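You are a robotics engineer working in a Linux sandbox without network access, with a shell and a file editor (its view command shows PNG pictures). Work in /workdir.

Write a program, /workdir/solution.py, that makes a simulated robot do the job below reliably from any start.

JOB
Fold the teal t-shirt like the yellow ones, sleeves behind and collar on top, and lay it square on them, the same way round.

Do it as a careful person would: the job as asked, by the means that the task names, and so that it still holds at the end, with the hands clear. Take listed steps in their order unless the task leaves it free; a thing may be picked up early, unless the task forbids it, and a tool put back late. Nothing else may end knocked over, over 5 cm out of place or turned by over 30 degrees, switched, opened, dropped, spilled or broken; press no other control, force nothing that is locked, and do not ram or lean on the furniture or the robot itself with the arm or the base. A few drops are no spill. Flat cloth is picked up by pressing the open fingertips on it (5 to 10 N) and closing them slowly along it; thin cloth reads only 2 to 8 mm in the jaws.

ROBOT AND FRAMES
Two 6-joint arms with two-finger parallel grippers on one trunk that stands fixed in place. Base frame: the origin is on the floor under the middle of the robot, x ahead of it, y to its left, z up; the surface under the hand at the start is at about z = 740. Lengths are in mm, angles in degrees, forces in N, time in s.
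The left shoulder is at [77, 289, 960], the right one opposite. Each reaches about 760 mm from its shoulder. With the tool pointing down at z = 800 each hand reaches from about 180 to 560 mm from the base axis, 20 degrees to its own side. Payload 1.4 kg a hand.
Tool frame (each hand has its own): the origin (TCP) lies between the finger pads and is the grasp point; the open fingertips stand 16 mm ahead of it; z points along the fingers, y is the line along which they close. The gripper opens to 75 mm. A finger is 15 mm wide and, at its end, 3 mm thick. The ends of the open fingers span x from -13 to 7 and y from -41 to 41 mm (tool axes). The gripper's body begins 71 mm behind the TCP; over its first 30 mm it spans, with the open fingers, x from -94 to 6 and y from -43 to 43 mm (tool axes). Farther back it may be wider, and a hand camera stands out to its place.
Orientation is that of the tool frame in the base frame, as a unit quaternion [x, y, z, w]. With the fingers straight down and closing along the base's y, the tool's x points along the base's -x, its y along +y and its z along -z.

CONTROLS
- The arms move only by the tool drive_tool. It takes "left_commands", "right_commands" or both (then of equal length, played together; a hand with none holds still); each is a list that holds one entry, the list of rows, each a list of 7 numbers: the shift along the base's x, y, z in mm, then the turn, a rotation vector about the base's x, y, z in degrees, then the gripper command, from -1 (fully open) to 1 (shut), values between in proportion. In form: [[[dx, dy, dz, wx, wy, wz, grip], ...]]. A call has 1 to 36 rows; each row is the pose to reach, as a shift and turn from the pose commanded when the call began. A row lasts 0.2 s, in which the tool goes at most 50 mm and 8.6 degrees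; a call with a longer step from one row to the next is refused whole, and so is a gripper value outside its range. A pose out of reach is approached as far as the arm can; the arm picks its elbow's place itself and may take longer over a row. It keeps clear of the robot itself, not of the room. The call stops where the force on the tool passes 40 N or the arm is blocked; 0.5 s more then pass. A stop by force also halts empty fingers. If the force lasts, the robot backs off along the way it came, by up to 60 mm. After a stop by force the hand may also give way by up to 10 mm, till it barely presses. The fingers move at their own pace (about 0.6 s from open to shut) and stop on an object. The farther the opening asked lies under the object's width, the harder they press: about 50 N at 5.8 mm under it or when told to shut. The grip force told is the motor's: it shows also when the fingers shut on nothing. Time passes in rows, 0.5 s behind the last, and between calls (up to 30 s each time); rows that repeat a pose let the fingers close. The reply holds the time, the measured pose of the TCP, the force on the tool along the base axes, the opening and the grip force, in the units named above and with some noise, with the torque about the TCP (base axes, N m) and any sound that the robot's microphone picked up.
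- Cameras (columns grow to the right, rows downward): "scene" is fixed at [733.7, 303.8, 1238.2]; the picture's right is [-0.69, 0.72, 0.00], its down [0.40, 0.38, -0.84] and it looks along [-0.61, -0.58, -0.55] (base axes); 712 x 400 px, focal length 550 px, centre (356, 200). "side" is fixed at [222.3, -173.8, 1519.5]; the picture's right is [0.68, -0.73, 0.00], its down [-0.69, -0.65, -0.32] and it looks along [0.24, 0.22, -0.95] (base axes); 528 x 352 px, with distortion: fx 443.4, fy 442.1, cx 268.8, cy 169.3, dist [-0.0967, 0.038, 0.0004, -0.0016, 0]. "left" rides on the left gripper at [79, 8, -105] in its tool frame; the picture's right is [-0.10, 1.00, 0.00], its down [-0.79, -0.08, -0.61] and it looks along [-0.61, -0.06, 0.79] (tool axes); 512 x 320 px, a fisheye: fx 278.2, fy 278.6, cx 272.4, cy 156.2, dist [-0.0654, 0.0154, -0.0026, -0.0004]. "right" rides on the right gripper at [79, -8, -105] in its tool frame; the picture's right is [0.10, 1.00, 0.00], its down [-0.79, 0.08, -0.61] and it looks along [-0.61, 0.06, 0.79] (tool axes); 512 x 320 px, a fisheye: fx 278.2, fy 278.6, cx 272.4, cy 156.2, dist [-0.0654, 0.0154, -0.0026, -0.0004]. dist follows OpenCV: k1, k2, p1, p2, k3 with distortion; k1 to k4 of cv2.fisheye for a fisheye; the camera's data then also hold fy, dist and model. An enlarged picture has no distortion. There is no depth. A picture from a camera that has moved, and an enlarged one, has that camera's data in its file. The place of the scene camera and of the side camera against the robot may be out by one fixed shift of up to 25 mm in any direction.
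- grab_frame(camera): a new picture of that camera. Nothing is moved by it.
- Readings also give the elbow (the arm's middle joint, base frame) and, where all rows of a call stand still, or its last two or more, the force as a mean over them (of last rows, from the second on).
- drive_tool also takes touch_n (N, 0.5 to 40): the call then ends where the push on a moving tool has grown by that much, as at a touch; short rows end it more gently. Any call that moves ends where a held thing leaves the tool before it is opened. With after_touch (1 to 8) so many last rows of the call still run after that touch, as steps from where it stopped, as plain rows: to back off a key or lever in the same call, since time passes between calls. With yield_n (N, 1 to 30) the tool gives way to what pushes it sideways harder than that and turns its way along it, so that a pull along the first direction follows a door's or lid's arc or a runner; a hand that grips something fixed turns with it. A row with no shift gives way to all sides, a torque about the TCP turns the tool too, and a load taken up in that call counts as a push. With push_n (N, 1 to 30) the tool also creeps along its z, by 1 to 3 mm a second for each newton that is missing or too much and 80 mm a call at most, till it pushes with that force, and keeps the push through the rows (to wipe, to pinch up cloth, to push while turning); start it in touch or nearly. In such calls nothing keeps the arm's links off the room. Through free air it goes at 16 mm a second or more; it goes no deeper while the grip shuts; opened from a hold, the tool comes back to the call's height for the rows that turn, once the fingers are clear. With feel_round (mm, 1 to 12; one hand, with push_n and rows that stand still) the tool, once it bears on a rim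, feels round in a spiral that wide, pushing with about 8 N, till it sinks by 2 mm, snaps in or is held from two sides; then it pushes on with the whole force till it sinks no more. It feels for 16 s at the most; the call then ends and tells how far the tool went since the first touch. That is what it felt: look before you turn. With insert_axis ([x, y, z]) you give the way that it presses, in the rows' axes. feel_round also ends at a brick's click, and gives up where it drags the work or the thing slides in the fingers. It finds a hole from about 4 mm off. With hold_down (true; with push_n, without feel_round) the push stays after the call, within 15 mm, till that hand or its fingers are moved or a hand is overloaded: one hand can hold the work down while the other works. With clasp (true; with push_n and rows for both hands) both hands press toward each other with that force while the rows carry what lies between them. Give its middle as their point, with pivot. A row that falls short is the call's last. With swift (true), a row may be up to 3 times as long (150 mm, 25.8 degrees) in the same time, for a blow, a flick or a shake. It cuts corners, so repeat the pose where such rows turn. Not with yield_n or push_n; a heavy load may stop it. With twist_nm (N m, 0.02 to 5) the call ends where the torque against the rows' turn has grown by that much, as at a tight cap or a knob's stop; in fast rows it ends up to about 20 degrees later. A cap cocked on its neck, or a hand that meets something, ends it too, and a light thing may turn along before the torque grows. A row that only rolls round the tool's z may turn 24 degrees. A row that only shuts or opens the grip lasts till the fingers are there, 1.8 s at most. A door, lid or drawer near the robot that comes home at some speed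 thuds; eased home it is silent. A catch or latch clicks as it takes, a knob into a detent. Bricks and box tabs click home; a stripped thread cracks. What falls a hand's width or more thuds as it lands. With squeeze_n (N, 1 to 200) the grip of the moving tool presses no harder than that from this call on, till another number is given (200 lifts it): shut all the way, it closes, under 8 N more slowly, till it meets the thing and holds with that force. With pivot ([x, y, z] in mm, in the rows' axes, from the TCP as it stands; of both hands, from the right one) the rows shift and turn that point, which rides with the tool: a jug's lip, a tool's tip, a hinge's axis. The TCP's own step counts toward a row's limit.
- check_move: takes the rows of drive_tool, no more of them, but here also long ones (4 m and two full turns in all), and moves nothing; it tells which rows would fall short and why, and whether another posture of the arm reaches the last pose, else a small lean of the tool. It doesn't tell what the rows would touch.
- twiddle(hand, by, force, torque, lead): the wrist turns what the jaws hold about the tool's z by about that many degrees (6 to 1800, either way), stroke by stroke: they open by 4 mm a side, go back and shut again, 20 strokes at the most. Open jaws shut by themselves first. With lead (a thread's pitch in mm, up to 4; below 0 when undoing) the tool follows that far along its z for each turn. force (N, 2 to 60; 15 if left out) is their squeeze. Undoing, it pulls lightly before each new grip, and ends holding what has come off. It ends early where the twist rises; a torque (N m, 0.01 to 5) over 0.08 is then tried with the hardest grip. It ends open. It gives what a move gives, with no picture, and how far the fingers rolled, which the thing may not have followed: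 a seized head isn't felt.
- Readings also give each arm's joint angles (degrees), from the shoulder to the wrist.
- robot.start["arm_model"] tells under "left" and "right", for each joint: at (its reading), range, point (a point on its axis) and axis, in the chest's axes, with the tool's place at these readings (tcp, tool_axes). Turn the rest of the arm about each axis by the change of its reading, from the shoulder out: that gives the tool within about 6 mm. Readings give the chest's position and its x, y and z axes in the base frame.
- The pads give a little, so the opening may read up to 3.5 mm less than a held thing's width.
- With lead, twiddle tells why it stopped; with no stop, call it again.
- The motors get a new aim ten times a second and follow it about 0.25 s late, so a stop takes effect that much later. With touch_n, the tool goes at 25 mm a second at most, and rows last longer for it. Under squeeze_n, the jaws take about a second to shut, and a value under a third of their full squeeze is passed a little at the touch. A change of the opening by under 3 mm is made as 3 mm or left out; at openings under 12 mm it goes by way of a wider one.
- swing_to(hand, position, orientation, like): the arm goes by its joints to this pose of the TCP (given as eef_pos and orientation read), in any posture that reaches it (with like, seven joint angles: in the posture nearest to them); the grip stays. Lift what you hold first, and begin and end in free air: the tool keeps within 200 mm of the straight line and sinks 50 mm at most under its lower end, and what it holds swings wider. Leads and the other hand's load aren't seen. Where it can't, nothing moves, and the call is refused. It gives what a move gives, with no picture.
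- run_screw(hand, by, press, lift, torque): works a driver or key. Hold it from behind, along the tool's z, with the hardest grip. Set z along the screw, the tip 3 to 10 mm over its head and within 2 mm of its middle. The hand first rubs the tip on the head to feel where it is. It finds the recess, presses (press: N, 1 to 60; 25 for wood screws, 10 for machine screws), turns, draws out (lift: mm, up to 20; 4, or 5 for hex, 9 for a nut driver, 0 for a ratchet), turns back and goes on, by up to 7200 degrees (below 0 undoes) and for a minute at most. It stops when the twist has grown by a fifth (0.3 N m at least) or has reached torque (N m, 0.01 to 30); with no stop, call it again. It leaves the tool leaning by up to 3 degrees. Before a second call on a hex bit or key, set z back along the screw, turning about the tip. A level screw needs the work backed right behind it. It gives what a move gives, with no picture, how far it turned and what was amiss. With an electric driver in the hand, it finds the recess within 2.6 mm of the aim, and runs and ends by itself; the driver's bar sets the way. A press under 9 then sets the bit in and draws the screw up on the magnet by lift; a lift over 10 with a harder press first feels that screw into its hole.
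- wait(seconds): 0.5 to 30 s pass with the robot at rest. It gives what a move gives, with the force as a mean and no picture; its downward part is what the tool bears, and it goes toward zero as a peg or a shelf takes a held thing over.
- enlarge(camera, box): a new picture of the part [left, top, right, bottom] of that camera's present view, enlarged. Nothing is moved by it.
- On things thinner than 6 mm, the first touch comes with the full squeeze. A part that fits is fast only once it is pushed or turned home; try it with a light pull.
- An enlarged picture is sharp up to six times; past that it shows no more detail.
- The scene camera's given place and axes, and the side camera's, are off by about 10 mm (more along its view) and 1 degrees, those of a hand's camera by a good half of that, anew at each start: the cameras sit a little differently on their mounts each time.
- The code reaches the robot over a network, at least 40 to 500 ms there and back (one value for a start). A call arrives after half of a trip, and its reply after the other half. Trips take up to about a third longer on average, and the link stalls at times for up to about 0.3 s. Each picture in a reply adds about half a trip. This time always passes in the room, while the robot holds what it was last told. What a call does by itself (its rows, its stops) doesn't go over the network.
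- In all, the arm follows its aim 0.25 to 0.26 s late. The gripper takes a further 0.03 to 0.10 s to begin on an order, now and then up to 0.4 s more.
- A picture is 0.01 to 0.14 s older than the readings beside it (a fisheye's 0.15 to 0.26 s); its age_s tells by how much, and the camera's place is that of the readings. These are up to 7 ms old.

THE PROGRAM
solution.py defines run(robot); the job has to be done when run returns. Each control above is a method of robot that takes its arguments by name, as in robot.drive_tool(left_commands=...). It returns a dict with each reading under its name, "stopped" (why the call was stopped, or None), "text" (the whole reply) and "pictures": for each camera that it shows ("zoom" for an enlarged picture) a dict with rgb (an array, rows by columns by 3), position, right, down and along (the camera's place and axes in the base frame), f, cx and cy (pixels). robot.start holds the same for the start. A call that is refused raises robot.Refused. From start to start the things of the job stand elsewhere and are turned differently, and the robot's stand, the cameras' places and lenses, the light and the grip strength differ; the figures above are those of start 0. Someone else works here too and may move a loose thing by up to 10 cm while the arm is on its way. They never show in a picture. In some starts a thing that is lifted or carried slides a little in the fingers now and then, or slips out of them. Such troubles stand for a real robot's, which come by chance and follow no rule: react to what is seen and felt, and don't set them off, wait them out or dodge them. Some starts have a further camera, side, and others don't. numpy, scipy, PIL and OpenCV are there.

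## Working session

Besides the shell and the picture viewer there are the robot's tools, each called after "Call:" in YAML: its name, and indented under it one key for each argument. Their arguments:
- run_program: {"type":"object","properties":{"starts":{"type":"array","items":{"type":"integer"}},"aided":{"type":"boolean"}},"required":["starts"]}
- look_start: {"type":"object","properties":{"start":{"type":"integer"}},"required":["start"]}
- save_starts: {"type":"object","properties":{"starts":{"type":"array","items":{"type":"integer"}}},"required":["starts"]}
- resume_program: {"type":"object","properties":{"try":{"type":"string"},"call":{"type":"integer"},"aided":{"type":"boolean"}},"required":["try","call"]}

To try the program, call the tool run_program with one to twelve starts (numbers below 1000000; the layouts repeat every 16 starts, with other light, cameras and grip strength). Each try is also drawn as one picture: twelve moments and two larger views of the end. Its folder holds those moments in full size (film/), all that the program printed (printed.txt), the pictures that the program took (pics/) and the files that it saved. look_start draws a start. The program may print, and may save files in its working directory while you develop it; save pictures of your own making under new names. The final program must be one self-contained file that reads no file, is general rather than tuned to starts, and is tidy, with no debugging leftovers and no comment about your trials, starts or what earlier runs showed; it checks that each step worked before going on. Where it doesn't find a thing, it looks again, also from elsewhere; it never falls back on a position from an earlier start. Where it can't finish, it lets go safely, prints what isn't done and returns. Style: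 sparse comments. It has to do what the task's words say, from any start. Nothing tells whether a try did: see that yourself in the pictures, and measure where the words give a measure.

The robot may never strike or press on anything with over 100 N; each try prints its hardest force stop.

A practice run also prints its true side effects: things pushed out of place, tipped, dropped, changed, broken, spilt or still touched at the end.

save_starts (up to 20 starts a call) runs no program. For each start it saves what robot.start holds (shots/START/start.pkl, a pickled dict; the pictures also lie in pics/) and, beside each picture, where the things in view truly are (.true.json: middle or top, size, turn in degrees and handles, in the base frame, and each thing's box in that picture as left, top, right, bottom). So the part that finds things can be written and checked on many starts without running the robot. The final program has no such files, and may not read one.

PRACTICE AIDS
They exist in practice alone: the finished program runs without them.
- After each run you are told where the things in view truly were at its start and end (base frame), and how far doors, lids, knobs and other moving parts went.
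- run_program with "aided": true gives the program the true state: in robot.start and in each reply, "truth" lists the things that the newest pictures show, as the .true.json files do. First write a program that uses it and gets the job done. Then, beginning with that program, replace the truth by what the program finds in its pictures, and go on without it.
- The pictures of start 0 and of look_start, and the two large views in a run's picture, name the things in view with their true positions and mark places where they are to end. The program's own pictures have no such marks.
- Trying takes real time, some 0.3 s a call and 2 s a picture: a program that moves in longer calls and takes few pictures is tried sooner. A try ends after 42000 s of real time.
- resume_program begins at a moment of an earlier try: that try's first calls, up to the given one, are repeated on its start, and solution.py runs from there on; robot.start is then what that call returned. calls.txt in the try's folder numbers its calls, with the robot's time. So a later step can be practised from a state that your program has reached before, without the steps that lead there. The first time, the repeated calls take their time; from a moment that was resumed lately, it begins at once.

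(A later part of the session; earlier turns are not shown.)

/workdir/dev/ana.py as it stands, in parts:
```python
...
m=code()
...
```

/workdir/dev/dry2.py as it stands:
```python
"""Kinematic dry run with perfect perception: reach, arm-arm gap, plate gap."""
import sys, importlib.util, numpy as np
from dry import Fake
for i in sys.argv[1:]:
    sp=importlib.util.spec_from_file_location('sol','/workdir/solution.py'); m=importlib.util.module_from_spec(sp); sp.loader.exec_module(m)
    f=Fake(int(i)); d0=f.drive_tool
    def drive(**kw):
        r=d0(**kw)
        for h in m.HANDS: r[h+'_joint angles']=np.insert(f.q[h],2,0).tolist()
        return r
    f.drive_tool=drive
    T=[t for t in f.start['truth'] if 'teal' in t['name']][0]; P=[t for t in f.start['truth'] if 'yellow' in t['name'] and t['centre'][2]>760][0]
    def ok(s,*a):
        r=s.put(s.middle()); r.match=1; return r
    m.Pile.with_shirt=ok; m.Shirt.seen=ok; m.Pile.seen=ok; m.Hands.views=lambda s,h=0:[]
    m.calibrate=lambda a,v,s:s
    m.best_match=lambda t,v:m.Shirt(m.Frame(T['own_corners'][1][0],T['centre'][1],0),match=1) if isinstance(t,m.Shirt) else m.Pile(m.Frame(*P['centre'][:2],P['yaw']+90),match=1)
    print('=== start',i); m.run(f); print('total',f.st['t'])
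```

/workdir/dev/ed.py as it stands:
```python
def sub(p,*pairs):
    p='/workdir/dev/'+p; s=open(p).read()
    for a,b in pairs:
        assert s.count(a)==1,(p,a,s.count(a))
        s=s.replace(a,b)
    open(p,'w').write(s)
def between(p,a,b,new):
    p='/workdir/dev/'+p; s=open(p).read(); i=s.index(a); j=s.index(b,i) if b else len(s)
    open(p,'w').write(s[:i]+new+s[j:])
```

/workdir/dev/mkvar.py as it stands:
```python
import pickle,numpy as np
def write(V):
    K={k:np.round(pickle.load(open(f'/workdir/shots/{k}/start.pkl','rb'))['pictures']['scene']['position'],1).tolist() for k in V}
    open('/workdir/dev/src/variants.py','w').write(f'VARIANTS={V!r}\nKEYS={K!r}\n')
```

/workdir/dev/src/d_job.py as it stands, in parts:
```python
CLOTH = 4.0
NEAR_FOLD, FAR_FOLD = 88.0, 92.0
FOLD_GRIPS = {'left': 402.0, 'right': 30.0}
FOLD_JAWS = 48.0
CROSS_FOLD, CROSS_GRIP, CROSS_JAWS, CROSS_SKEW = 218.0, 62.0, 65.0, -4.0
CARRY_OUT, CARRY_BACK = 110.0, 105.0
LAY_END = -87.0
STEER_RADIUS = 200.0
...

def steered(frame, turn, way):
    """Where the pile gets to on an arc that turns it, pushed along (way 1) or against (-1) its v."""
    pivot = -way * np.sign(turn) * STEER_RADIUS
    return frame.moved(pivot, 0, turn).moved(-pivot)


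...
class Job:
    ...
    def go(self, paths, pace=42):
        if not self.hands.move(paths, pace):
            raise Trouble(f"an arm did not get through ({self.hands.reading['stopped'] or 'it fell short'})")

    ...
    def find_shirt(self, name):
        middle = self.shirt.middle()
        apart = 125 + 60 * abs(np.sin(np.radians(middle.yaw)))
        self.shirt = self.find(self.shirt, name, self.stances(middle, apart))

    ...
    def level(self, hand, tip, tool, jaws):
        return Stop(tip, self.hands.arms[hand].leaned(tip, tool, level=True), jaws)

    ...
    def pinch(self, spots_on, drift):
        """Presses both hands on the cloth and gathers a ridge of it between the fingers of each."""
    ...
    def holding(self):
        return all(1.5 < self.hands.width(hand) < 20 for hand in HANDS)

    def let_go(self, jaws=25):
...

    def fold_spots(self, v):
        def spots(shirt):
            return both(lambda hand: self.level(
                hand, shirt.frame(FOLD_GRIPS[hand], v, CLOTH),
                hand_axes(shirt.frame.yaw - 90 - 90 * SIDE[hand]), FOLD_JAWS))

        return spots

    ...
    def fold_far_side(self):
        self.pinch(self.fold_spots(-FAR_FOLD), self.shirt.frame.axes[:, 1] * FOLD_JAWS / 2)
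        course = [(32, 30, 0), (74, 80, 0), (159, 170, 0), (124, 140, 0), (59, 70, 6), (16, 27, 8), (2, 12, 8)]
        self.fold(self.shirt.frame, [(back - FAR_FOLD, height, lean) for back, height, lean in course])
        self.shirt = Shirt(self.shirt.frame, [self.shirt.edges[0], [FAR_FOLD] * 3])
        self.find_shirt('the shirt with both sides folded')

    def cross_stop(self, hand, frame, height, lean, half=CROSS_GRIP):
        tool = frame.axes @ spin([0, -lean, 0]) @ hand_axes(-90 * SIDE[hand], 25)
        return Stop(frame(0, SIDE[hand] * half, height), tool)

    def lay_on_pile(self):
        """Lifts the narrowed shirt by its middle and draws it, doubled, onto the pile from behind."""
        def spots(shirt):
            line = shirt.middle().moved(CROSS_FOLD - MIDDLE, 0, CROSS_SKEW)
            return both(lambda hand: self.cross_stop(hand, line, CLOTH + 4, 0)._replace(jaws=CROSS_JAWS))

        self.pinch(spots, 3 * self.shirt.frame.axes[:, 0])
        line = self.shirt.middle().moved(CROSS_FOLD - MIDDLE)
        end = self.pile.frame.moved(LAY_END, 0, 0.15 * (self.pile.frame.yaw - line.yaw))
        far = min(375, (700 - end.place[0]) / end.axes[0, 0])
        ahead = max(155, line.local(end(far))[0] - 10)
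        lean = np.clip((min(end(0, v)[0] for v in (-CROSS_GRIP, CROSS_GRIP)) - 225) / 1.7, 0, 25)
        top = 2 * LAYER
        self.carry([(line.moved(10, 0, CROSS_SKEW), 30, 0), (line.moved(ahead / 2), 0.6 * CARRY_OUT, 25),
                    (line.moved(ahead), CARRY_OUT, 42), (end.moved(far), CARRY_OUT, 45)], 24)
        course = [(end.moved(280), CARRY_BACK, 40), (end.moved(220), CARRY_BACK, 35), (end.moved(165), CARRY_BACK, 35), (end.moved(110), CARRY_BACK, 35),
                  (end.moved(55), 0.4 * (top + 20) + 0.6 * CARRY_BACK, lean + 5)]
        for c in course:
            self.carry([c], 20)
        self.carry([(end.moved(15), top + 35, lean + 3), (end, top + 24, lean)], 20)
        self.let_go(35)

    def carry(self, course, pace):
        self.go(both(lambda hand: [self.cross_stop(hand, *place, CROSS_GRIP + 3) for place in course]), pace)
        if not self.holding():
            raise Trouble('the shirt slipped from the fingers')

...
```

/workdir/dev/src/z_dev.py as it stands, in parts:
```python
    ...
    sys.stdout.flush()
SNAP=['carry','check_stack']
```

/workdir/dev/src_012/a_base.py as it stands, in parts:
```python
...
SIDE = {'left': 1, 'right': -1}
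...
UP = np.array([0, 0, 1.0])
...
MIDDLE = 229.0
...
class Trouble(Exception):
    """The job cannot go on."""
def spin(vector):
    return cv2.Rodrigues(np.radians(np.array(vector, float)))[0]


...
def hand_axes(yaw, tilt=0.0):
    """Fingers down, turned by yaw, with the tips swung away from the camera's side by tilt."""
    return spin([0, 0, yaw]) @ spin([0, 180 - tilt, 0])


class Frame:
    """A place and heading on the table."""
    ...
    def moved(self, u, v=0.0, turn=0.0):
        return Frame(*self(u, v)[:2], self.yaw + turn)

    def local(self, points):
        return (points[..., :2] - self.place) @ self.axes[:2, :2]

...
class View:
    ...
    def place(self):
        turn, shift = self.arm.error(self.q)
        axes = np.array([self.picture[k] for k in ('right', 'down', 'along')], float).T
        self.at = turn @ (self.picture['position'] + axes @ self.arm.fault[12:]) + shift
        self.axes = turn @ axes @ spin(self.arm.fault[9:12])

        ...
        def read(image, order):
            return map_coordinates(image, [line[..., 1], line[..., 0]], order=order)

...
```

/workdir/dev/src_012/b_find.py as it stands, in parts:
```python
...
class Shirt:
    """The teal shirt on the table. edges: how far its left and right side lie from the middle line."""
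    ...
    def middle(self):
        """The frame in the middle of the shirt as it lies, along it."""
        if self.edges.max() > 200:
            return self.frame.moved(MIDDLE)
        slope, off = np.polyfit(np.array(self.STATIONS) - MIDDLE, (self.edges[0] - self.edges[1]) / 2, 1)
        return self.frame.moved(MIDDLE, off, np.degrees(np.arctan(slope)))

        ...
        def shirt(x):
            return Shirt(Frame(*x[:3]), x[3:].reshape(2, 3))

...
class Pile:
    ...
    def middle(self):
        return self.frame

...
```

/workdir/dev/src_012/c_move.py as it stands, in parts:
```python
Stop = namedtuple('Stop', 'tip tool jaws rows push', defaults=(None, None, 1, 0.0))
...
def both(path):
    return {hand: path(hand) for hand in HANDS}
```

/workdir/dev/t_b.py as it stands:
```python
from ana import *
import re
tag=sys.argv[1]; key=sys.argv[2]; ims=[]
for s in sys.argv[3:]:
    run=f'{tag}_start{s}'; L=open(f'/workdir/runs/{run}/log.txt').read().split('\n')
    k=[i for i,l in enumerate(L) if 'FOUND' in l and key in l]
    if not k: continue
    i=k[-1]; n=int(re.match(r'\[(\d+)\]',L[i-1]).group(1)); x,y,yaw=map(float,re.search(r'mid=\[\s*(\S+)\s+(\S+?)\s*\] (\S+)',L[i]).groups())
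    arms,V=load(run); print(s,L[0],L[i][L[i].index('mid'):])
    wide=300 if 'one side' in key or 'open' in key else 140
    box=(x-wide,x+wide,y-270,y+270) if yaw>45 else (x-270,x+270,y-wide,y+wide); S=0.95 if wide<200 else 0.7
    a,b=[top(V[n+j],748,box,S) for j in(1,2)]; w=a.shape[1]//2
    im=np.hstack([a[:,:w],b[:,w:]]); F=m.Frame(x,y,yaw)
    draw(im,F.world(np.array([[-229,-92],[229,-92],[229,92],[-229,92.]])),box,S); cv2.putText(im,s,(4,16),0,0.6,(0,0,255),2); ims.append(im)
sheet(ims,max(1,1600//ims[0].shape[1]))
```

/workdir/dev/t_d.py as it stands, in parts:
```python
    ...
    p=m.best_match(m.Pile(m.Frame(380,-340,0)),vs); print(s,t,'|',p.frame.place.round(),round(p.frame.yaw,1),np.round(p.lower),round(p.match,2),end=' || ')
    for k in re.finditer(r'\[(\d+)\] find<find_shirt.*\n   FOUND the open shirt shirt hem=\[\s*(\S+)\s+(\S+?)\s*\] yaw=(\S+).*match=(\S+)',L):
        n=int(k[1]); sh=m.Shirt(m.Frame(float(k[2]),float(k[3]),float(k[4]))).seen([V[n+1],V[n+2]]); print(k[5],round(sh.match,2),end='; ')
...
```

View /tmp/m.png

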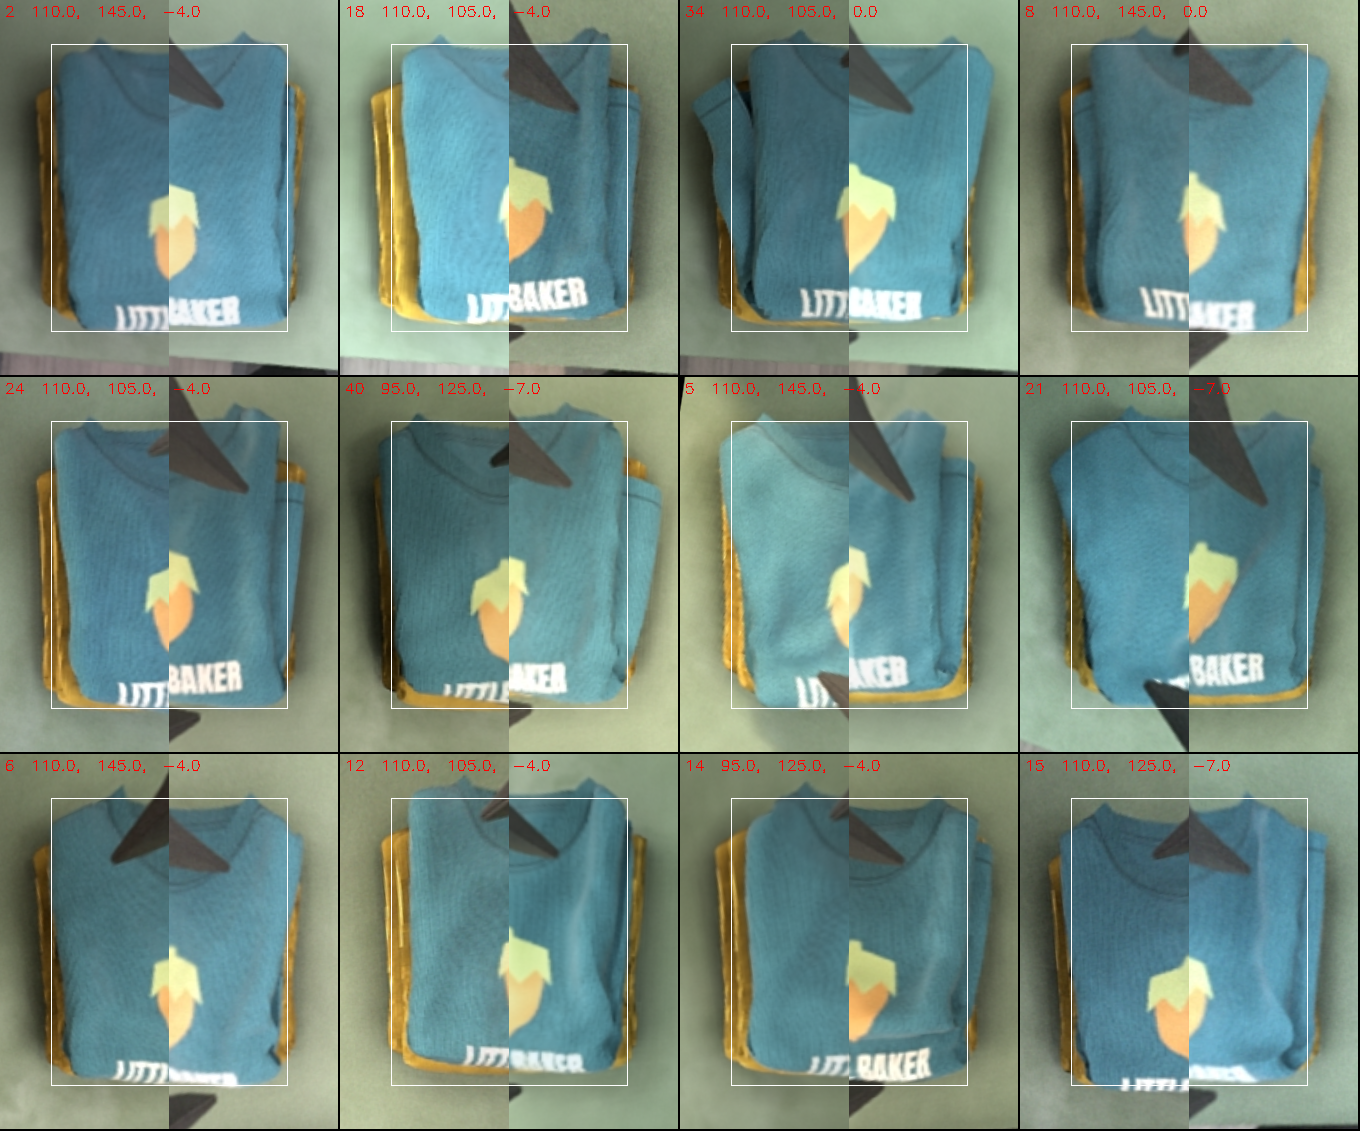

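```bash
cd /workdir/dev; OMP_NUM_THREADS=1 python3 t_b.py 014 "narrowed" 2 18 34 8 24 40 5 21 6 12 14 15 | sed 's/start.*} //'; for s in 2 18 34 8 24 40 5 21 6 12 14 15; do echo "$s $(grep -A1 'FOUND the narrowed' ../runs/014_start$s/log.txt | grep TRUTH | cut -c13-200)"; grep 'pinch<lay' ../runs/014_start$s/log.txt | cut -c40-; done
```

```text
2 mid=[474. 141.] -0.5 edges=[[87, 93, 87], [91, 84, 84]] match=0.93
18 mid=[466. 143.] 0.5 edges=[[86, 81, 74], [83, 86, 75]] match=0.89
34 mid=[465. 139.] 2.5 edges=[[87, 85, 81], [93, 94, 84]] match=0.77
8 mid=[465. 138.] 0.7 edges=[[79, 88, 88], [85, 83, 84]] match=0.90
24 mid=[466. 139.] 1.8 edges=[[73, 88, 79], [89, 85, 77]] match=0.89
40 mid=[471. 142.] 2.7 edges=[[84, 94, 81], [89, 93, 90]] match=0.85
5 mid=[465. 141.] 0.2 edges=[[81, 81, 78], [101, 88, 77]] match=0.92
21 mid=[467. 148.] 2.0 edges=[[93, 104, 108], [95, 81, 84]] match=0.91
6 mid=[464. 136.] -0.8 edges=[[82, 91, 88], [77, 89, 89]] match=0.76
12 mid=[458. 131.] 0.3 edges=[[72, 84, 80], [81, 90, 94]] match=0.86
14 mid=[460. 126.] -1.1 edges=[[87, 82, 72], [87, 97, 97]] match=0.88
15 mid=[459. 138.] 1.9 edges=[[78, 72, 56], [95, 107, 102]] match=0.79
2 {"centre":[483,139,747],"top_z":769,"own_corners":[[255,157,742],[260,120,742],[604,198,745],[586,137,749]],"lies_open":0.5,"neck":[680,131,742]} pile (411.0, -293.0, 6.0) (423.0, -285.0, 
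eal=1795 | l [472, 201, 750] e=[1, -2, 3] F=[-5, 2, 4] w=7.2 | r [457, 83, 752] e=[-4, 4, 5] F=[-7, -5, 4] w=6.7  
18 {"centre":[477,141,748],"top_z":767,"own_corners":[[247,157,741],[251,128,742],[592,148,753],[573,162,749]],"lies_open":0.47,"neck":[672,135,742]} pile (411.0, -293.0, 6.0) (423.0, -285.0,
eal=1860 | l [464, 202, 750] e=[2, -3, 3] F=[-4, 1, 5] w=7.2 | r [451, 86, 752] e=[-3, 5, 5] F=[-9, -6, 5] w=7.2  
34 {"centre":[475,135,748],"top_z":769,"own_corners":[[254,205,742],[251,83,742],[584,193,745],[563,107,746]],"lies_open":0.51,"neck":[671,145,742]} pile (411.0, -293.0, 6.0) (423.0, -285.0, 
eal=1827 | l [456, 196, 751] e=[2, -4, 4] F=[-7, 0, 5] w=8.1 | r [459, 79, 752] e=[-1, 3, 5] F=[-10, -8, 5] w=7.3  
8 {"centre":[475,136,747],"top_z":764,"own_corners":[[250,141,742],[257,123,742],[592,178,745],[566,90,741]],"lies_open":0.49,"neck":[668,136,742]} pile (423.0, -310.0, -3.0) (433.0, -310.0,
eal=1806 | l [458, 198, 748] e=[2, -2, 1] F=[-6, 1, 4] w=8.1 | r [460, 80, 753] e=[3, 4, 6] F=[-8, -6, 4] w=7.3  
24 {"centre":[475,136,748],"top_z":766,"own_corners":[[246,139,742],[266,103,742],[587,183,745],[578,107,741]],"lies_open":0.47,"neck":[666,143,742]} pile (423.0, -311.0, -3.0) (433.0, -310.0
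eal=1800 | l [464, 199, 750] e=[3, -1, 3] F=[-5, 2, 4] w=6.7 | r [455, 80, 751] e=[-1, 4, 4] F=[-10, -7, 3] w=6.8  
40 {"centre":[477,138,747],"top_z":767,"own_corners":[[246,143,742],[265,106,742],[601,188,745],[578,103,741]],"lies_open":0.52,"neck":[670,151,742]} pile (423.0, -310.0, -3.0) (433.0, -310.0
eal=1760 | l [469, 202, 748] e=[1, -1, 1] F=[-6, 1, 4] w=7.5 | r [460, 86, 753] e=[1, 6, 6] F=[-5, -4, 5] w=6.7  
5 {"centre":[476,141,748],"top_z":768,"own_corners":[[247,161,742],[247,112,741],[587,147,754],[581,149,751]],"lies_open":0.49,"neck":[670,133,742]} pile (523.0, -301.0, 2.0) (533.0, -297.0,
eal=1897 | l [463, 199, 750] e=[1, -4, 3] F=[-6, 0, 5] w=7.3 | r [449, 83, 751] e=[-3, 4, 4] F=[-8, -6, 4] w=7.5  
21 {"centre":[479,146,747],"top_z":765,"own_corners":[[251,178,742],[256,114,742],[603,200,745],[602,129,741]],"lies_open":0.53,"neck":[674,135,742]} pile (523.0, -301.0, 2.0) (533.0, -297.0,
eal=1976 | l [468, 208, 750] e=[3, -2, 3] F=[-5, 1, 4] w=7.4 | r [456, 91, 753] e=[2, 5, 6] F=[-8, -8, 4] w=6.8  
6 {"centre":[466,132,747],"top_z":765,"own_corners":[[242,150,742],[245,123,742],[579,183,746],[574,77,742]],"lies_open":0.48,"neck":[659,121,742]} pile (352.0, -383.0, -5.0) (362.0, -385.0,
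eal=1743 | l [462, 196, 749] e=[1, -2, 2] F=[-7, 2, 5] w=6.8 | r [447, 78, 752] e=[-4, 3, 5] F=[-7, -4, 4] w=6.4  
12 {"centre":[458,129,748],"top_z":766,"own_corners":[[237,136,742],[239,116,747],[567,176,745],[566,119,752]],"lies_open":0.47,"neck":[652,114,742]} pile (399.0, -347.0, 1.0) (409.0, -343.0,
eal=1788 | l [455, 190, 749] e=[1, -3, 2] F=[-5, 1, 4] w=7.5 | r [447, 73, 753] e=[1, 4, 6] F=[-7, -6, 4] w=6.6  
14 {"centre":[459,121,747],"top_z":763,"own_corners":[[232,157,742],[238,108,742],[572,149,745],[562,89,741]],"lies_open":0.49,"neck":[653,114,742]} pile (354.0, -378.0, -3.0) (364.0, -378.0,
eal=2038 | l [461, 183, 750] e=[3, -4, 3] F=[-6, 1, 5] w=7.8 | r [450, 70, 755] e=[3, 6, 8] F=[-7, -4, 6] w=6.8  
15 {"centre":[457,133,747],"top_z":766,"own_corners":[[233,148,742],[237,106,742],[567,174,745],[556,129,741]],"lies_open":0.49,"neck":[648,146,742]} pile (356.0, -334.0, 9.0) (368.0, -323.0,
eal=1970 | l [459, 198, 749] e=[3, -2, 2] F=[-6, 1, 4] w=6.8 | r [443, 79, 751] e=[-3, 3, 4] F=[-8, -7, 3] w=6.5  
```

View /tmp/m.png

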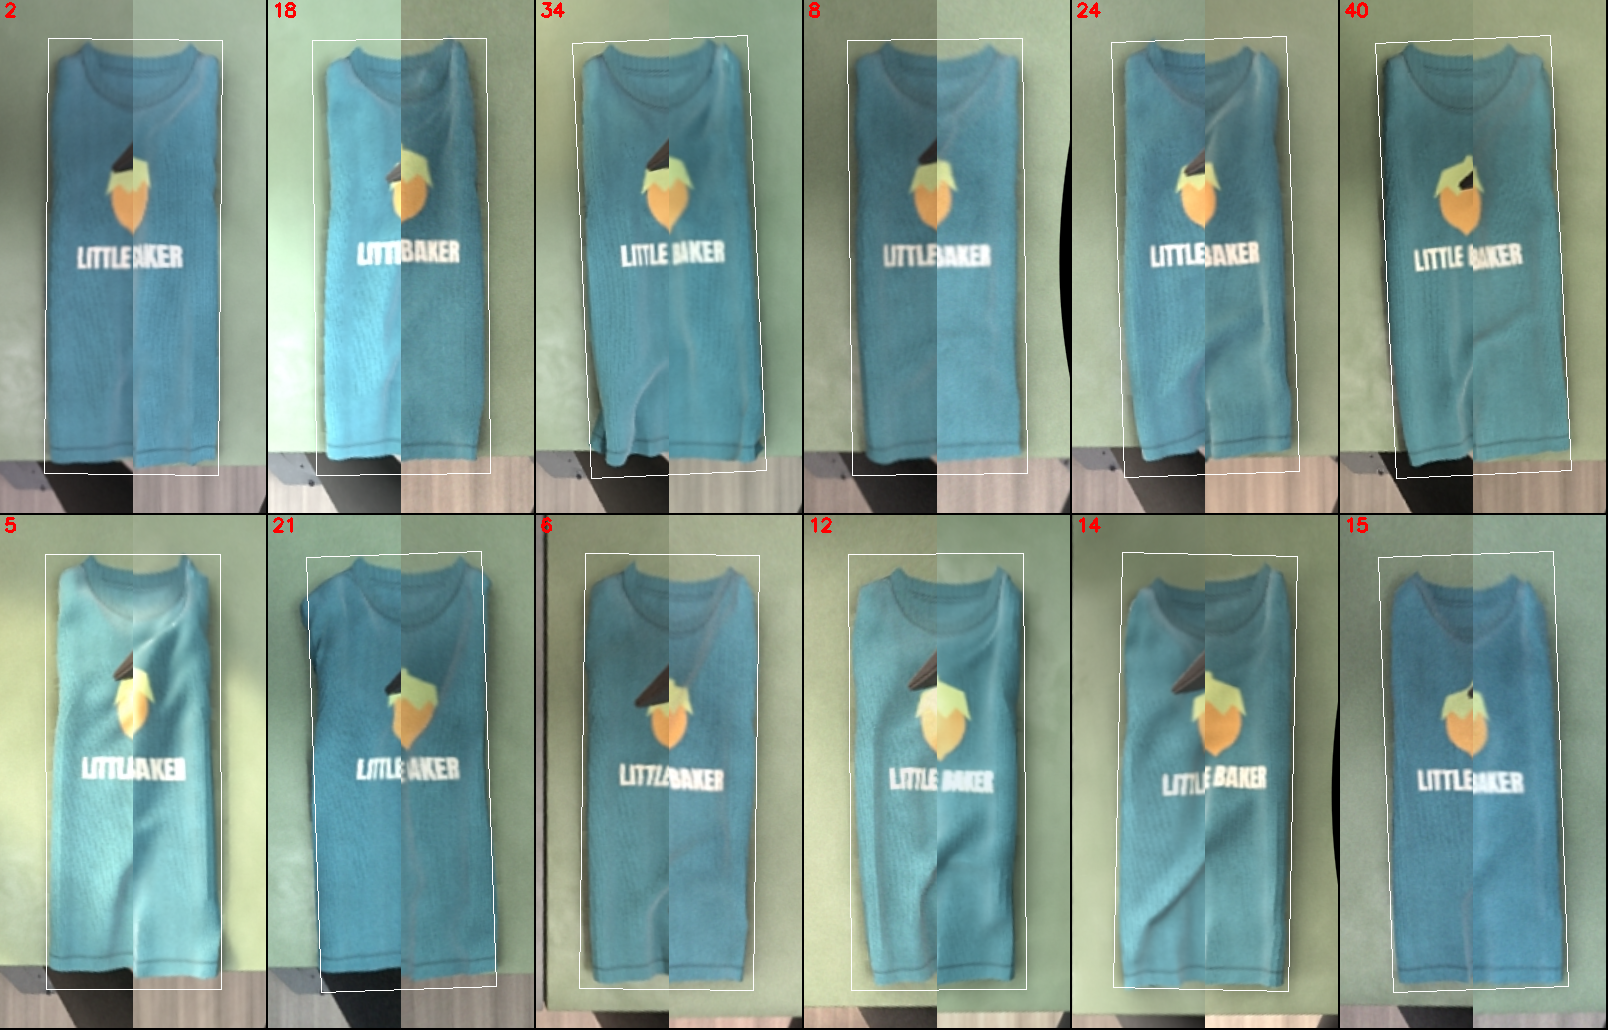

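```bash
cd /workdir/dev; cat > t_g.py <<'E'
"""Truth of the shirt at each stage in the frame of the found shirt, shifted so that the neck is at (436,0)."""
from ana import *
import re,json
for run in sorted(glob.glob('/workdir/runs/'+sys.argv[1]+'_start*')) if len(sys.argv)<3 else [f'/workdir/runs/{sys.argv[1]}_start{s}' for s in sys.argv[2:]]:
    L=open(run+'/log.txt').read().split('\n'); o=run.split('start')[1].ljust(3)
    for key in('one side','both sides','narrowed'):
        k=[i for i,l in enumerate(L) if 'FOUND' in l and key in l]
        if not k: continue
        i=k[-1]; T=L[i+1]; t=json.loads(T[T.index('{'):T.rindex('}')+1]); yaw=float(re.search(r'yaw=(\S+)',L[i])[1]); hem=re.search(r'hem=\[\s*(\S+)\s+(\S+?)\s*\]',L[i])
        H=m.Frame(float(hem[1]),float(hem[2]),yaw); F=m.Frame(*t['neck'][:2],yaw).moved(-436); c=np.array(t['own_corners'],float); l=F.local(c).round().astype(int)
        e=eval(re.search(r'edges=(\[\[.*\]\])',L[i])[1]); dn=H.local(np.array(t['neck'],float))[1]
        o+=f" | dn{dn:3.0f} L{e[0][0]:3d},{e[0][1]:3d},{e[0][2]:3d}"+(f" R{e[1][0]:3d},{e[1][1]:3d},{e[1][2]:3d}" if e[1][0]<200 else '')+f" hem{l[0,1]:4d},{l[1,1]:4d} slL{l[3,0]:4d},{l[3,1]:4d},{c[3,2]-740:2.0f}"+(f" slR{l[2,0]:4d},{l[2,1]:4d},{c[2,2]-740:2.0f}" if e[1][0]<200 else '')+f" z{t['top_z']-740}"
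    print(o)
E
python3 t_g.py 014; python3 t_g.py 012;  OMP_NUM_THREADS=1 python3 t_b.py 014 "both sides" 2 18 34 8 24 40 5 21 6 12 14 15 >/dev/null
```

```text
12  | dn -6 L 87, 85, 79 hem  38,-160 slL 336, -53, 1 z20 | dn-14 L 83, 83, 82 R 97, 89, 94 hem  40, -11 slL 350,   4,12 slR 353,  62, 5 z24 | dn-23 L 72, 84, 80 R 81, 90, 94 hem  26,   6 slL 350,   6,12 slR 352,  63, 5 z26
14  | dn -1 L 91, 90, 87 hem  43,-165 slL 347, -26, 6 z24 | dn -8 L 89, 87, 80 R 97, 88, 90 hem  45, -16 slL 346, -21, 1 slR 356,  37, 5 z26 | dn-21 L 87, 82, 72 R 87, 97, 97 hem  47,  -2 slL 345, -24, 1 slR 355,  36, 5 z23
15  | dn-25 L 79, 69, 66 hem  35,-154 slL 337, -14, 1 z20 | dn -1 L 84, 76, 74 R 98,103, 97 hem  24, -37 slL 341, -13, 1 slR 357,  39, 5 z26 | dn-21 L 78, 72, 56 R 95,107,102 hem  29, -13 slL 343, -11, 1 slR 357,  33, 5 z26
18  | dn-10 L 91, 84, 77 hem  41,-156 slL 335, -39, 1 z20 | dn-16 L 87, 80, 64 R 93, 88, 87 hem  45,   3 slL 339,  36,13 slR 359,  22,15 z30 | dn-11 L 86, 81, 74 R 83, 86, 75 hem  27,  -2 slL 337,  28, 9 slR 356,  14,13 z27
2   | dn -0 L 90, 85, 79 hem  49,-165 slL 336, -64, 1 z21 | dn  0 L 87, 91, 83 R 93, 83, 93 hem  25, -19 slL 342,   7,11 slR 360,  67, 5 z30 | dn -5 L 87, 93, 87 R 91, 84, 84 hem  19, -18 slL 342,   5, 9 slR 359,  66, 5 z29
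21  | dn-14 L 88, 85, 80 hem  43,-152 slL 358, -26, 7 z31 | dn-19 L 91, 88, 82 R101, 90,116 hem  58, -10 slL 364,  -4, 1 slR 369,  67, 7 z29 | dn -7 L 93,104,108 R 95, 81, 84 hem  44, -20 slL 364,  -6, 1 slR 365,  65, 5 z25
24  | dn-14 L 91, 81, 74 hem  38,-161 slL 344, -34, 1 z18 | dn -5 L 85, 81, 72 R 88, 90,102 hem  33, -27 slL 347, -29, 1 slR 360,  47, 5 z26 | dn  1 L 73, 88, 79 R 89, 85, 77 hem   0, -36 slL 348, -35, 1 slR 357,  41, 5 z26
34  | dn  2 L 95, 84, 83 hem 100,-166 slL 333, -38, 1 z30 | dn -5 L102, 77, 74 R107,102,101 hem 114, -50 slL 329, -32, 7 slR 352,  53, 5 z30 | dn -5 L 87, 85, 81 R 93, 94, 84 hem  77, -45 slL 327, -34, 6 slR 351,  51, 5 z29
40  | dn-15 L 92, 79, 71 hem  45,-154 slL 343, -39, 1 z20 | dn  4 L 88, 87, 79 R 89, 97,106 hem  28, -28 slL 344, -44, 1 slR 368,  40, 5 z28 | dn -3 L 84, 94, 81 R 89, 93, 90 hem  14, -24 slL 342, -43, 1 slR 369,  41, 5 z27
5   | dn -6 L 86, 84, 80 hem  30,-160 slL 334, -41, 1 z18 | dn-16 L 84, 80, 66 R104, 90, 92 hem  39, -22 slL 345,  21,13 slR 352,  18,16 z30 | dn -7 L 81, 81, 78 R101, 88, 77 hem  19, -30 slL 347,  14,11 slR 353,  12,14 z28
6   | dn -4 L 88, 86, 77 hem  30,-163 slL 344, -50, 1 z24 | dn  3 L 84, 91, 94 R 88, 87, 88 hem  20, -18 slL 352, -46, 2 slR 355,  59, 6 z25 | dn-13 L 82, 91, 88 R 77, 89, 89 hem  26,  -1 slL 351, -45, 2 slR 356,  61, 6 z25
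8   | dn  4 L 91, 87, 87 hem  23,-171 slL 333, -46, 1 z19 | dn  5 L 81, 86, 89 R 87, 82, 93 hem  14, -15 slL 334, -45, 1 slR 362,  43, 4 z24 | dn -1 L 79, 88, 88 R 85, 83, 84 hem   5, -13 slL 334, -46, 1 slR 360,  42, 5 z24
0   | dn-18 L 85, 76, 69 hem  46,-152 slL 328, -35, 1 z21 | dn-15 L 85, 76, 64 R104, 99, 95 hem  49, -27 slL 329,  25,14 slR 343,  12,18 z29 | dn-20 L 74, 72, 61 R 90,100, 91 hem  35,  -6 slL 328,  23,11 slR 342,  12,12 z26
1   | dn -2 L 95, 99, 84 hem  64,-163 slL 343, -38, 1 z28 | dn  1 L101,105,102 R 99, 85, 84 hem  69, -26 slL 348, -20, 1 slR 349,  52, 4 z25 | dn -9 L103,107,102 R 85, 87, 83 hem  73, -15 slL 345, -20, 1 slR 350,  53, 5 z23
10  | dn -1 L 88, 85, 82 hem  30,-157 slL 342, -44, 1 z20 | dn -4 L 89, 89, 90 R100, 76, 90 hem  19, -45 slL 352,   1,12 slR 347,  59, 5 z24 | dn -8 L 87, 92, 96 R 90, 86, 72 hem  21, -26 slL 350,   2,12 slR 344,  62, 5 z23
11  | dn -9 L 88, 86, 78 hem  49,-156 slL 334, -51, 1 z23 | dn-14 L 88, 84, 71 R103,103,105 hem  55, -20 slL 340, -47, 1 slR 359,  64, 7 z31 | dn-24 L 86, 84, 65 R101,103,103 hem  56, -15 slL 338, -46, 1 slR 362,  66, 6 z31
13  | dn -8 L 93, 85, 78 hem  49,-156 slL 337, -43, 1 z21 | dn-10 L 93, 87, 79 R100, 90, 92 hem  55, -23 slL 344, -49, 1 slR 351,  49, 5 z24 | dn-23 L 90, 86, 70 R 93, 95, 95 hem  54,  -9 slL 342, -46, 1 slR 351,  53, 5 z22
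2   | dn -3 L 89, 82, 79 hem  26,-161 slL 337, -66, 2 z19 | dn -9 L 83, 82, 76 R103, 93, 93 hem  25, -30 slL 338,  52,16 slR 356,  30,15 z30 | dn -6 L 85, 82, 75 R 90, 90, 81 hem  14, -24 slL 337,  47,19 slR 355,  27,13 z30
3   | dn -6 L 97, 94, 79 hem  53,-163 slL 324, -43, 1 z25 | dn -2 L 93,100, 90 R 95, 92, 95 hem  47, -15 slL 329, -35, 1 slR 360,  66, 5 z26 | dn-18 L 85,101, 87 R 86, 95, 97 hem  45,   3 slL 328, -31, 1 slR 363,  68, 5 z26
4   | dn -1 L 86, 89, 83 hem  34,-161 slL 341, -32,10 z26 | dn  0 L 86, 99, 91 R 93, 96, 91 hem  41, -47 slL 346, -38, 2 slR 353,  62, 6 z27 | dn-20 L 81, 94, 81 R 84,104,102 hem  41, -28 slL 344, -36, 2 slR 355,  64, 5 z24
5   | dn -7 L 91, 83, 72 hem  55,-158 slL 334, -30, 1 z21 | dn-15 L 86, 78, 64 R 96, 92, 96 hem  37, -14 slL 335,  25,13 slR 355,  24,12 z28 | dn -5 L 80, 80, 77 R 87, 86, 81 hem  16, -15 slL 335,  19, 9 slR 354,  19,12 z27
7   | dn -5 L 93, 85, 85 hem  33,-162 slL 342, -25, 1 z24 | dn-13 L 90, 88, 86 R 94, 87,107 hem  36, -18 slL 343, -23, 1 slR 360,  63, 5 z24 | dn-11 L 87, 96, 95 R 89, 88, 92 hem  25, -16 slL 341, -23, 1 slR 361,  63, 5 z22
8   | dn -4 L 91, 89, 81 hem  32,-163 slL 334, -40, 1 z21 | dn -2 L 83, 89, 82 R 94, 83, 86 hem  25, -17 slL 336, -37, 1 slR 355,  30, 5 z26 | dn -6 L 80, 90, 83 R 88, 82, 79 hem  10,  -8 slL 337, -40, 1 slR 355,  28, 5 z24
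9   | dn -1 L 92, 90, 81 hem  42,-166 slL 347, -41, 1 z22 | dn -6 L 89, 91, 83 R101, 89, 83 hem  41, -22 slL 357, -35, 1 slR 352,  36, 5 z31 | dn-24 L 85, 87, 75 R 87, 93, 92 hem  46,   1 slL 353, -30, 1 slR 351,  43, 5 z27
```

View /tmp/m.png

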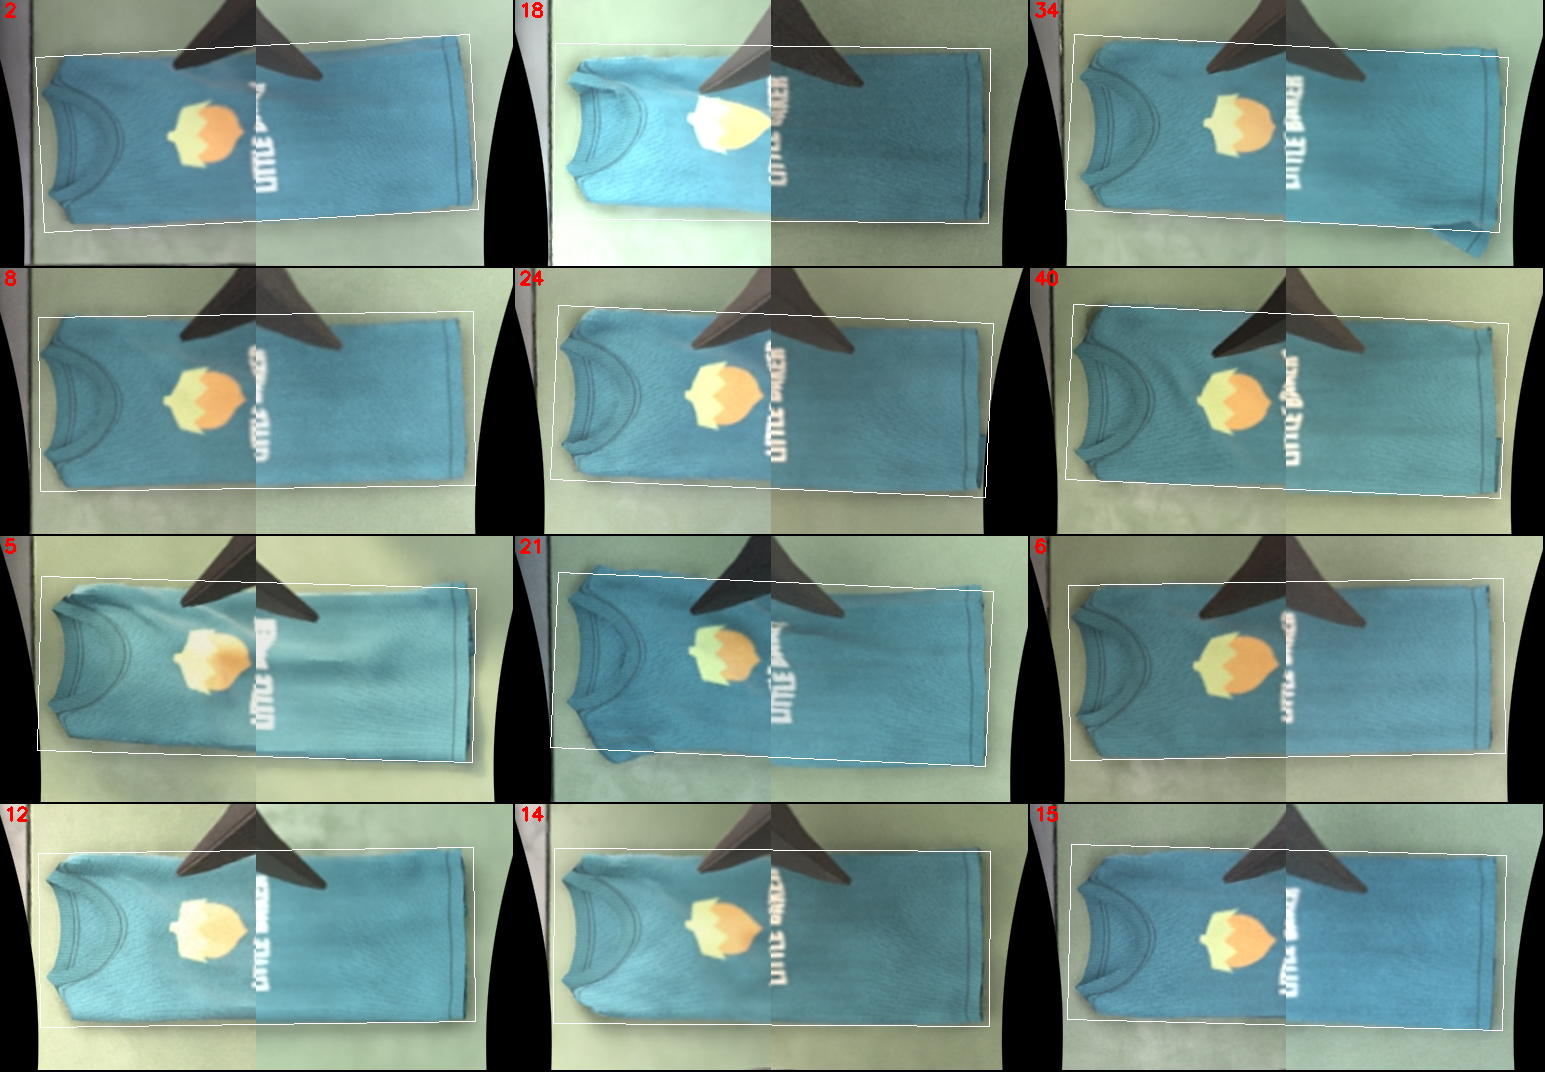

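```bash
cd /workdir/dev; cp -r src src_014; python3 - <<'E'
from ed import *
sub('src/d_job.py',
("NEAR_FOLD, FAR_FOLD = 88.0, 92.0\nFOLD_GRIPS = {'left': 402.0, 'right': 30.0}\n",
 "FOLD_GRIPS = {'left': 402.0, 'right': 30.0}\nNEAR_FOLD, FAR_FOLD = (84.0, 96.0), (86.0, 98.0)\nRISE = [(0.12, 0.2), (0.22, 0.46), (0.48, 0.76)]\n"),
("218.0, 62.0, 65.0, -4.0","218.0, 62.0, 65.0, -2.5"),("110.0, 105.0\nLAY_END = -87.0","110.0, 145.0\nLAY_END = -85.0"),
("""        course = [(end.moved(280), CARRY_BACK, 40), (end.moved(220), CARRY_BACK, 35), (end.moved(165), CARRY_BACK, 35), (end.moved(110), CARRY_BACK, 35),
                  (end.moved(55), 0.4 * (top + 20) + 0.6 * CARRY_BACK, lean + 5)]
        for c in course:
            self.carry([c], 20)
        self.carry([(end.moved(15), top + 35, lean + 3), (end, top + 24, lean)], 20)
""","""        self.carry([(end.moved(280), CARRY_BACK, 40), (end.moved(220), CARRY_BACK, 35)], 18)
        self.carry([(end.moved(110), CARRY_BACK, 35), (end.moved(55), top + 70, lean + 5),
                    (end.moved(15), top + 35, lean + 3), (end, top + 24, lean)], 14)
"""),
("def steered(",'''def fold_line(ends, u):
    """How far from the middle a side fold lies at u, given that at the hem's grip and at the shoulder's."""
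    return np.interp(u, sorted(FOLD_GRIPS.values()), ends)


def steered('''))
between('src/d_job.py',"    def fold_spots(self","    def cross_stop(",'''    def fold_spots(self, ends, side):
        def spots(shirt):
            return {hand: self.level(hand, shirt.frame(u, side * fold_line(ends, u), CLOTH),
                                     hand_axes(shirt.frame.yaw - 90 - 90 * SIDE[hand]), FOLD_JAWS)
                    for hand, u in FOLD_GRIPS.items()}

        return spots

    def fold(self, frame, course, pace):
        """Carries the pinched line along course(u), a list of v, height and lean."""
        def path(hand):
            u, tool = FOLD_GRIPS[hand], hand_axes(frame.yaw - 90 - 90 * SIDE[hand])
            return [Stop(frame(u + 3 * SIDE[hand], v, height), spin(frame.axes[:, 0] * lean) @ tool)
                    for v, height, lean in course(u)]

        self.go(both(path), pace)
        if not self.holding():
            raise Trouble('the shirt slipped from the fingers')

    def fold_near_side(self):
        """Lifts the near side till its sleeve hangs free, then lays it down so that the flap trails in under it."""
        self.pinch(self.fold_spots(NEAR_FOLD, 1), -UP)
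        frame = Frame(295 + np.mean(NEAR_FOLD), self.shirt.middle().place[1], 90).moved(-MIDDLE)

        def rise(u):
            v = fold_line(NEAR_FOLD, u)
            return [(frame.local(self.shirt.frame(u, v))[1] - 15, 35, 0), (v - 250, 188, -30)]

        self.fold(frame, rise, 24)
        self.fold(frame, lambda u: [(fold_line(NEAR_FOLD, u) - back, height, -30)
                                    for back, height in [(205, 160), (25, 28), (0, 12)]], 24)
        self.let_go()
        self.shirt = Shirt(frame, [fold_line(NEAR_FOLD, Shirt.STATIONS), [Shirt.OPEN] * 3])
        self.find_shirt('the shirt with one side folded')

    def fold_far_side(self):
        """Stands the shirt up over its near fold, then lays it back so that the far flap trails in under it."""
        self.pinch(self.fold_spots(FAR_FOLD, -1), self.shirt.frame.axes[:, 1] * FOLD_JAWS / 2)

        def in_widths(*places):
            def course(u):
                far, width = fold_line(FAR_FOLD, u), fold_line(FAR_FOLD, u) + fold_line(NEAR_FOLD, u) - 5
                return [(back * width - far, height * width, lean) for back, height, lean in places]

            return course

        self.fold(self.shirt.frame, in_widths(*[(*r, 0) for r in RISE], (0.91, 0.97, 0)), 24)
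        self.fold(self.shirt.frame, in_widths((0.71, 0.8, 0), (0.34, 0.4, 6), (0.09, 0.155, 8), (0.01, 0.068, 8)), 24)
        self.let_go()
        self.shirt = Shirt(self.shirt.frame, [self.shirt.edges[0], fold_line(FAR_FOLD, Shirt.STATIONS)])
        self.find_shirt('the shirt with both sides folded')

''')
sub('src/z_dev.py',("SNAP=['carry','check_stack']","SNAP=['fold','check_stack']"))
import mkvar
LOW=[(0.18,0.17),(0.42,0.46)]
V={}
for k in(18,0,7,12): V[k]={'G':1}
for k in(5,3,10,15): V[k]={'G':2,'RISE':LOW}
for k in(34,9,4,13): V[k]={'G':3,'NEAR_FOLD':(88.,102.),'FAR_FOLD':(88.,102.)}
mkvar.write(V)
E
./build.sh; (GAP=21 OMP_NUM_THREADS=1 python3 dry2.py 0 18 7 12 5 3 > /tmp/d1.txt 2>&1 & GAP=21 OMP_NUM_THREADS=1 python3 dry2.py 10 15 34 9 4 13 > /tmp/d2.txt 2>&1; wait); cat /tmp/d1.txt /tmp/d2.txt | grep 'DRY\|Not done\|total\|===\|Error' | tr '\n' ' ' | sed 's/===/\n/g' | tr -s ' '; grep 'fold<' /tmp/d1.txt | head -4 | cut -c1-200
```

```text
 start 0 total 164.6 
 start 18 total 146.2 
 start 7 total 174.2 
 start 12 total 162.0 
 start 5 total 174.8 
 start 3 total 204.6 
 start 10 total 174.8 
 start 15 total 189.2 
 start 34 total 146.2 
 start 9 total 165.0 
 start 4 total 204.8 
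 start 13 total 174.6 [14] fold<fold_near_side rows=12 t=41.8 real=1 | l [547, 147, 932] e=[8, 1, 4] F=[1, 0, 0] w=4 | r [559, -234, 932] e=[8, -2, 4] F=[-1, 0, -1] w=4  
[15] fold<fold_near_side rows=15 t=45.6 real=1 | l [286, 152, 748] e=[-3, 6, -4] F=[1, 0, 0] w=4 | r [296, -237, 748] e=[-5, -5, -4] F=[-1, 0, -1] w=4  
[21] fold<fold_far_side rows=13 t=59.4 real=1 | l [304, 147, 926] e=[-7, 1, 2] F=[1, 0, 0] w=4 | r [314, -231, 902] e=[-6, 1, 2] F=[-1, 0, -1] w=4  
[22] fold<fold_far_side rows=12 t=62.6 real=1 | l [482, 147, 749] e=[1, 1, -3] F=[1, 0, 0] w=4 | r [471, -232, 748] e=[1, 0, -3] F=[-1, 0, -1] w=4  
```

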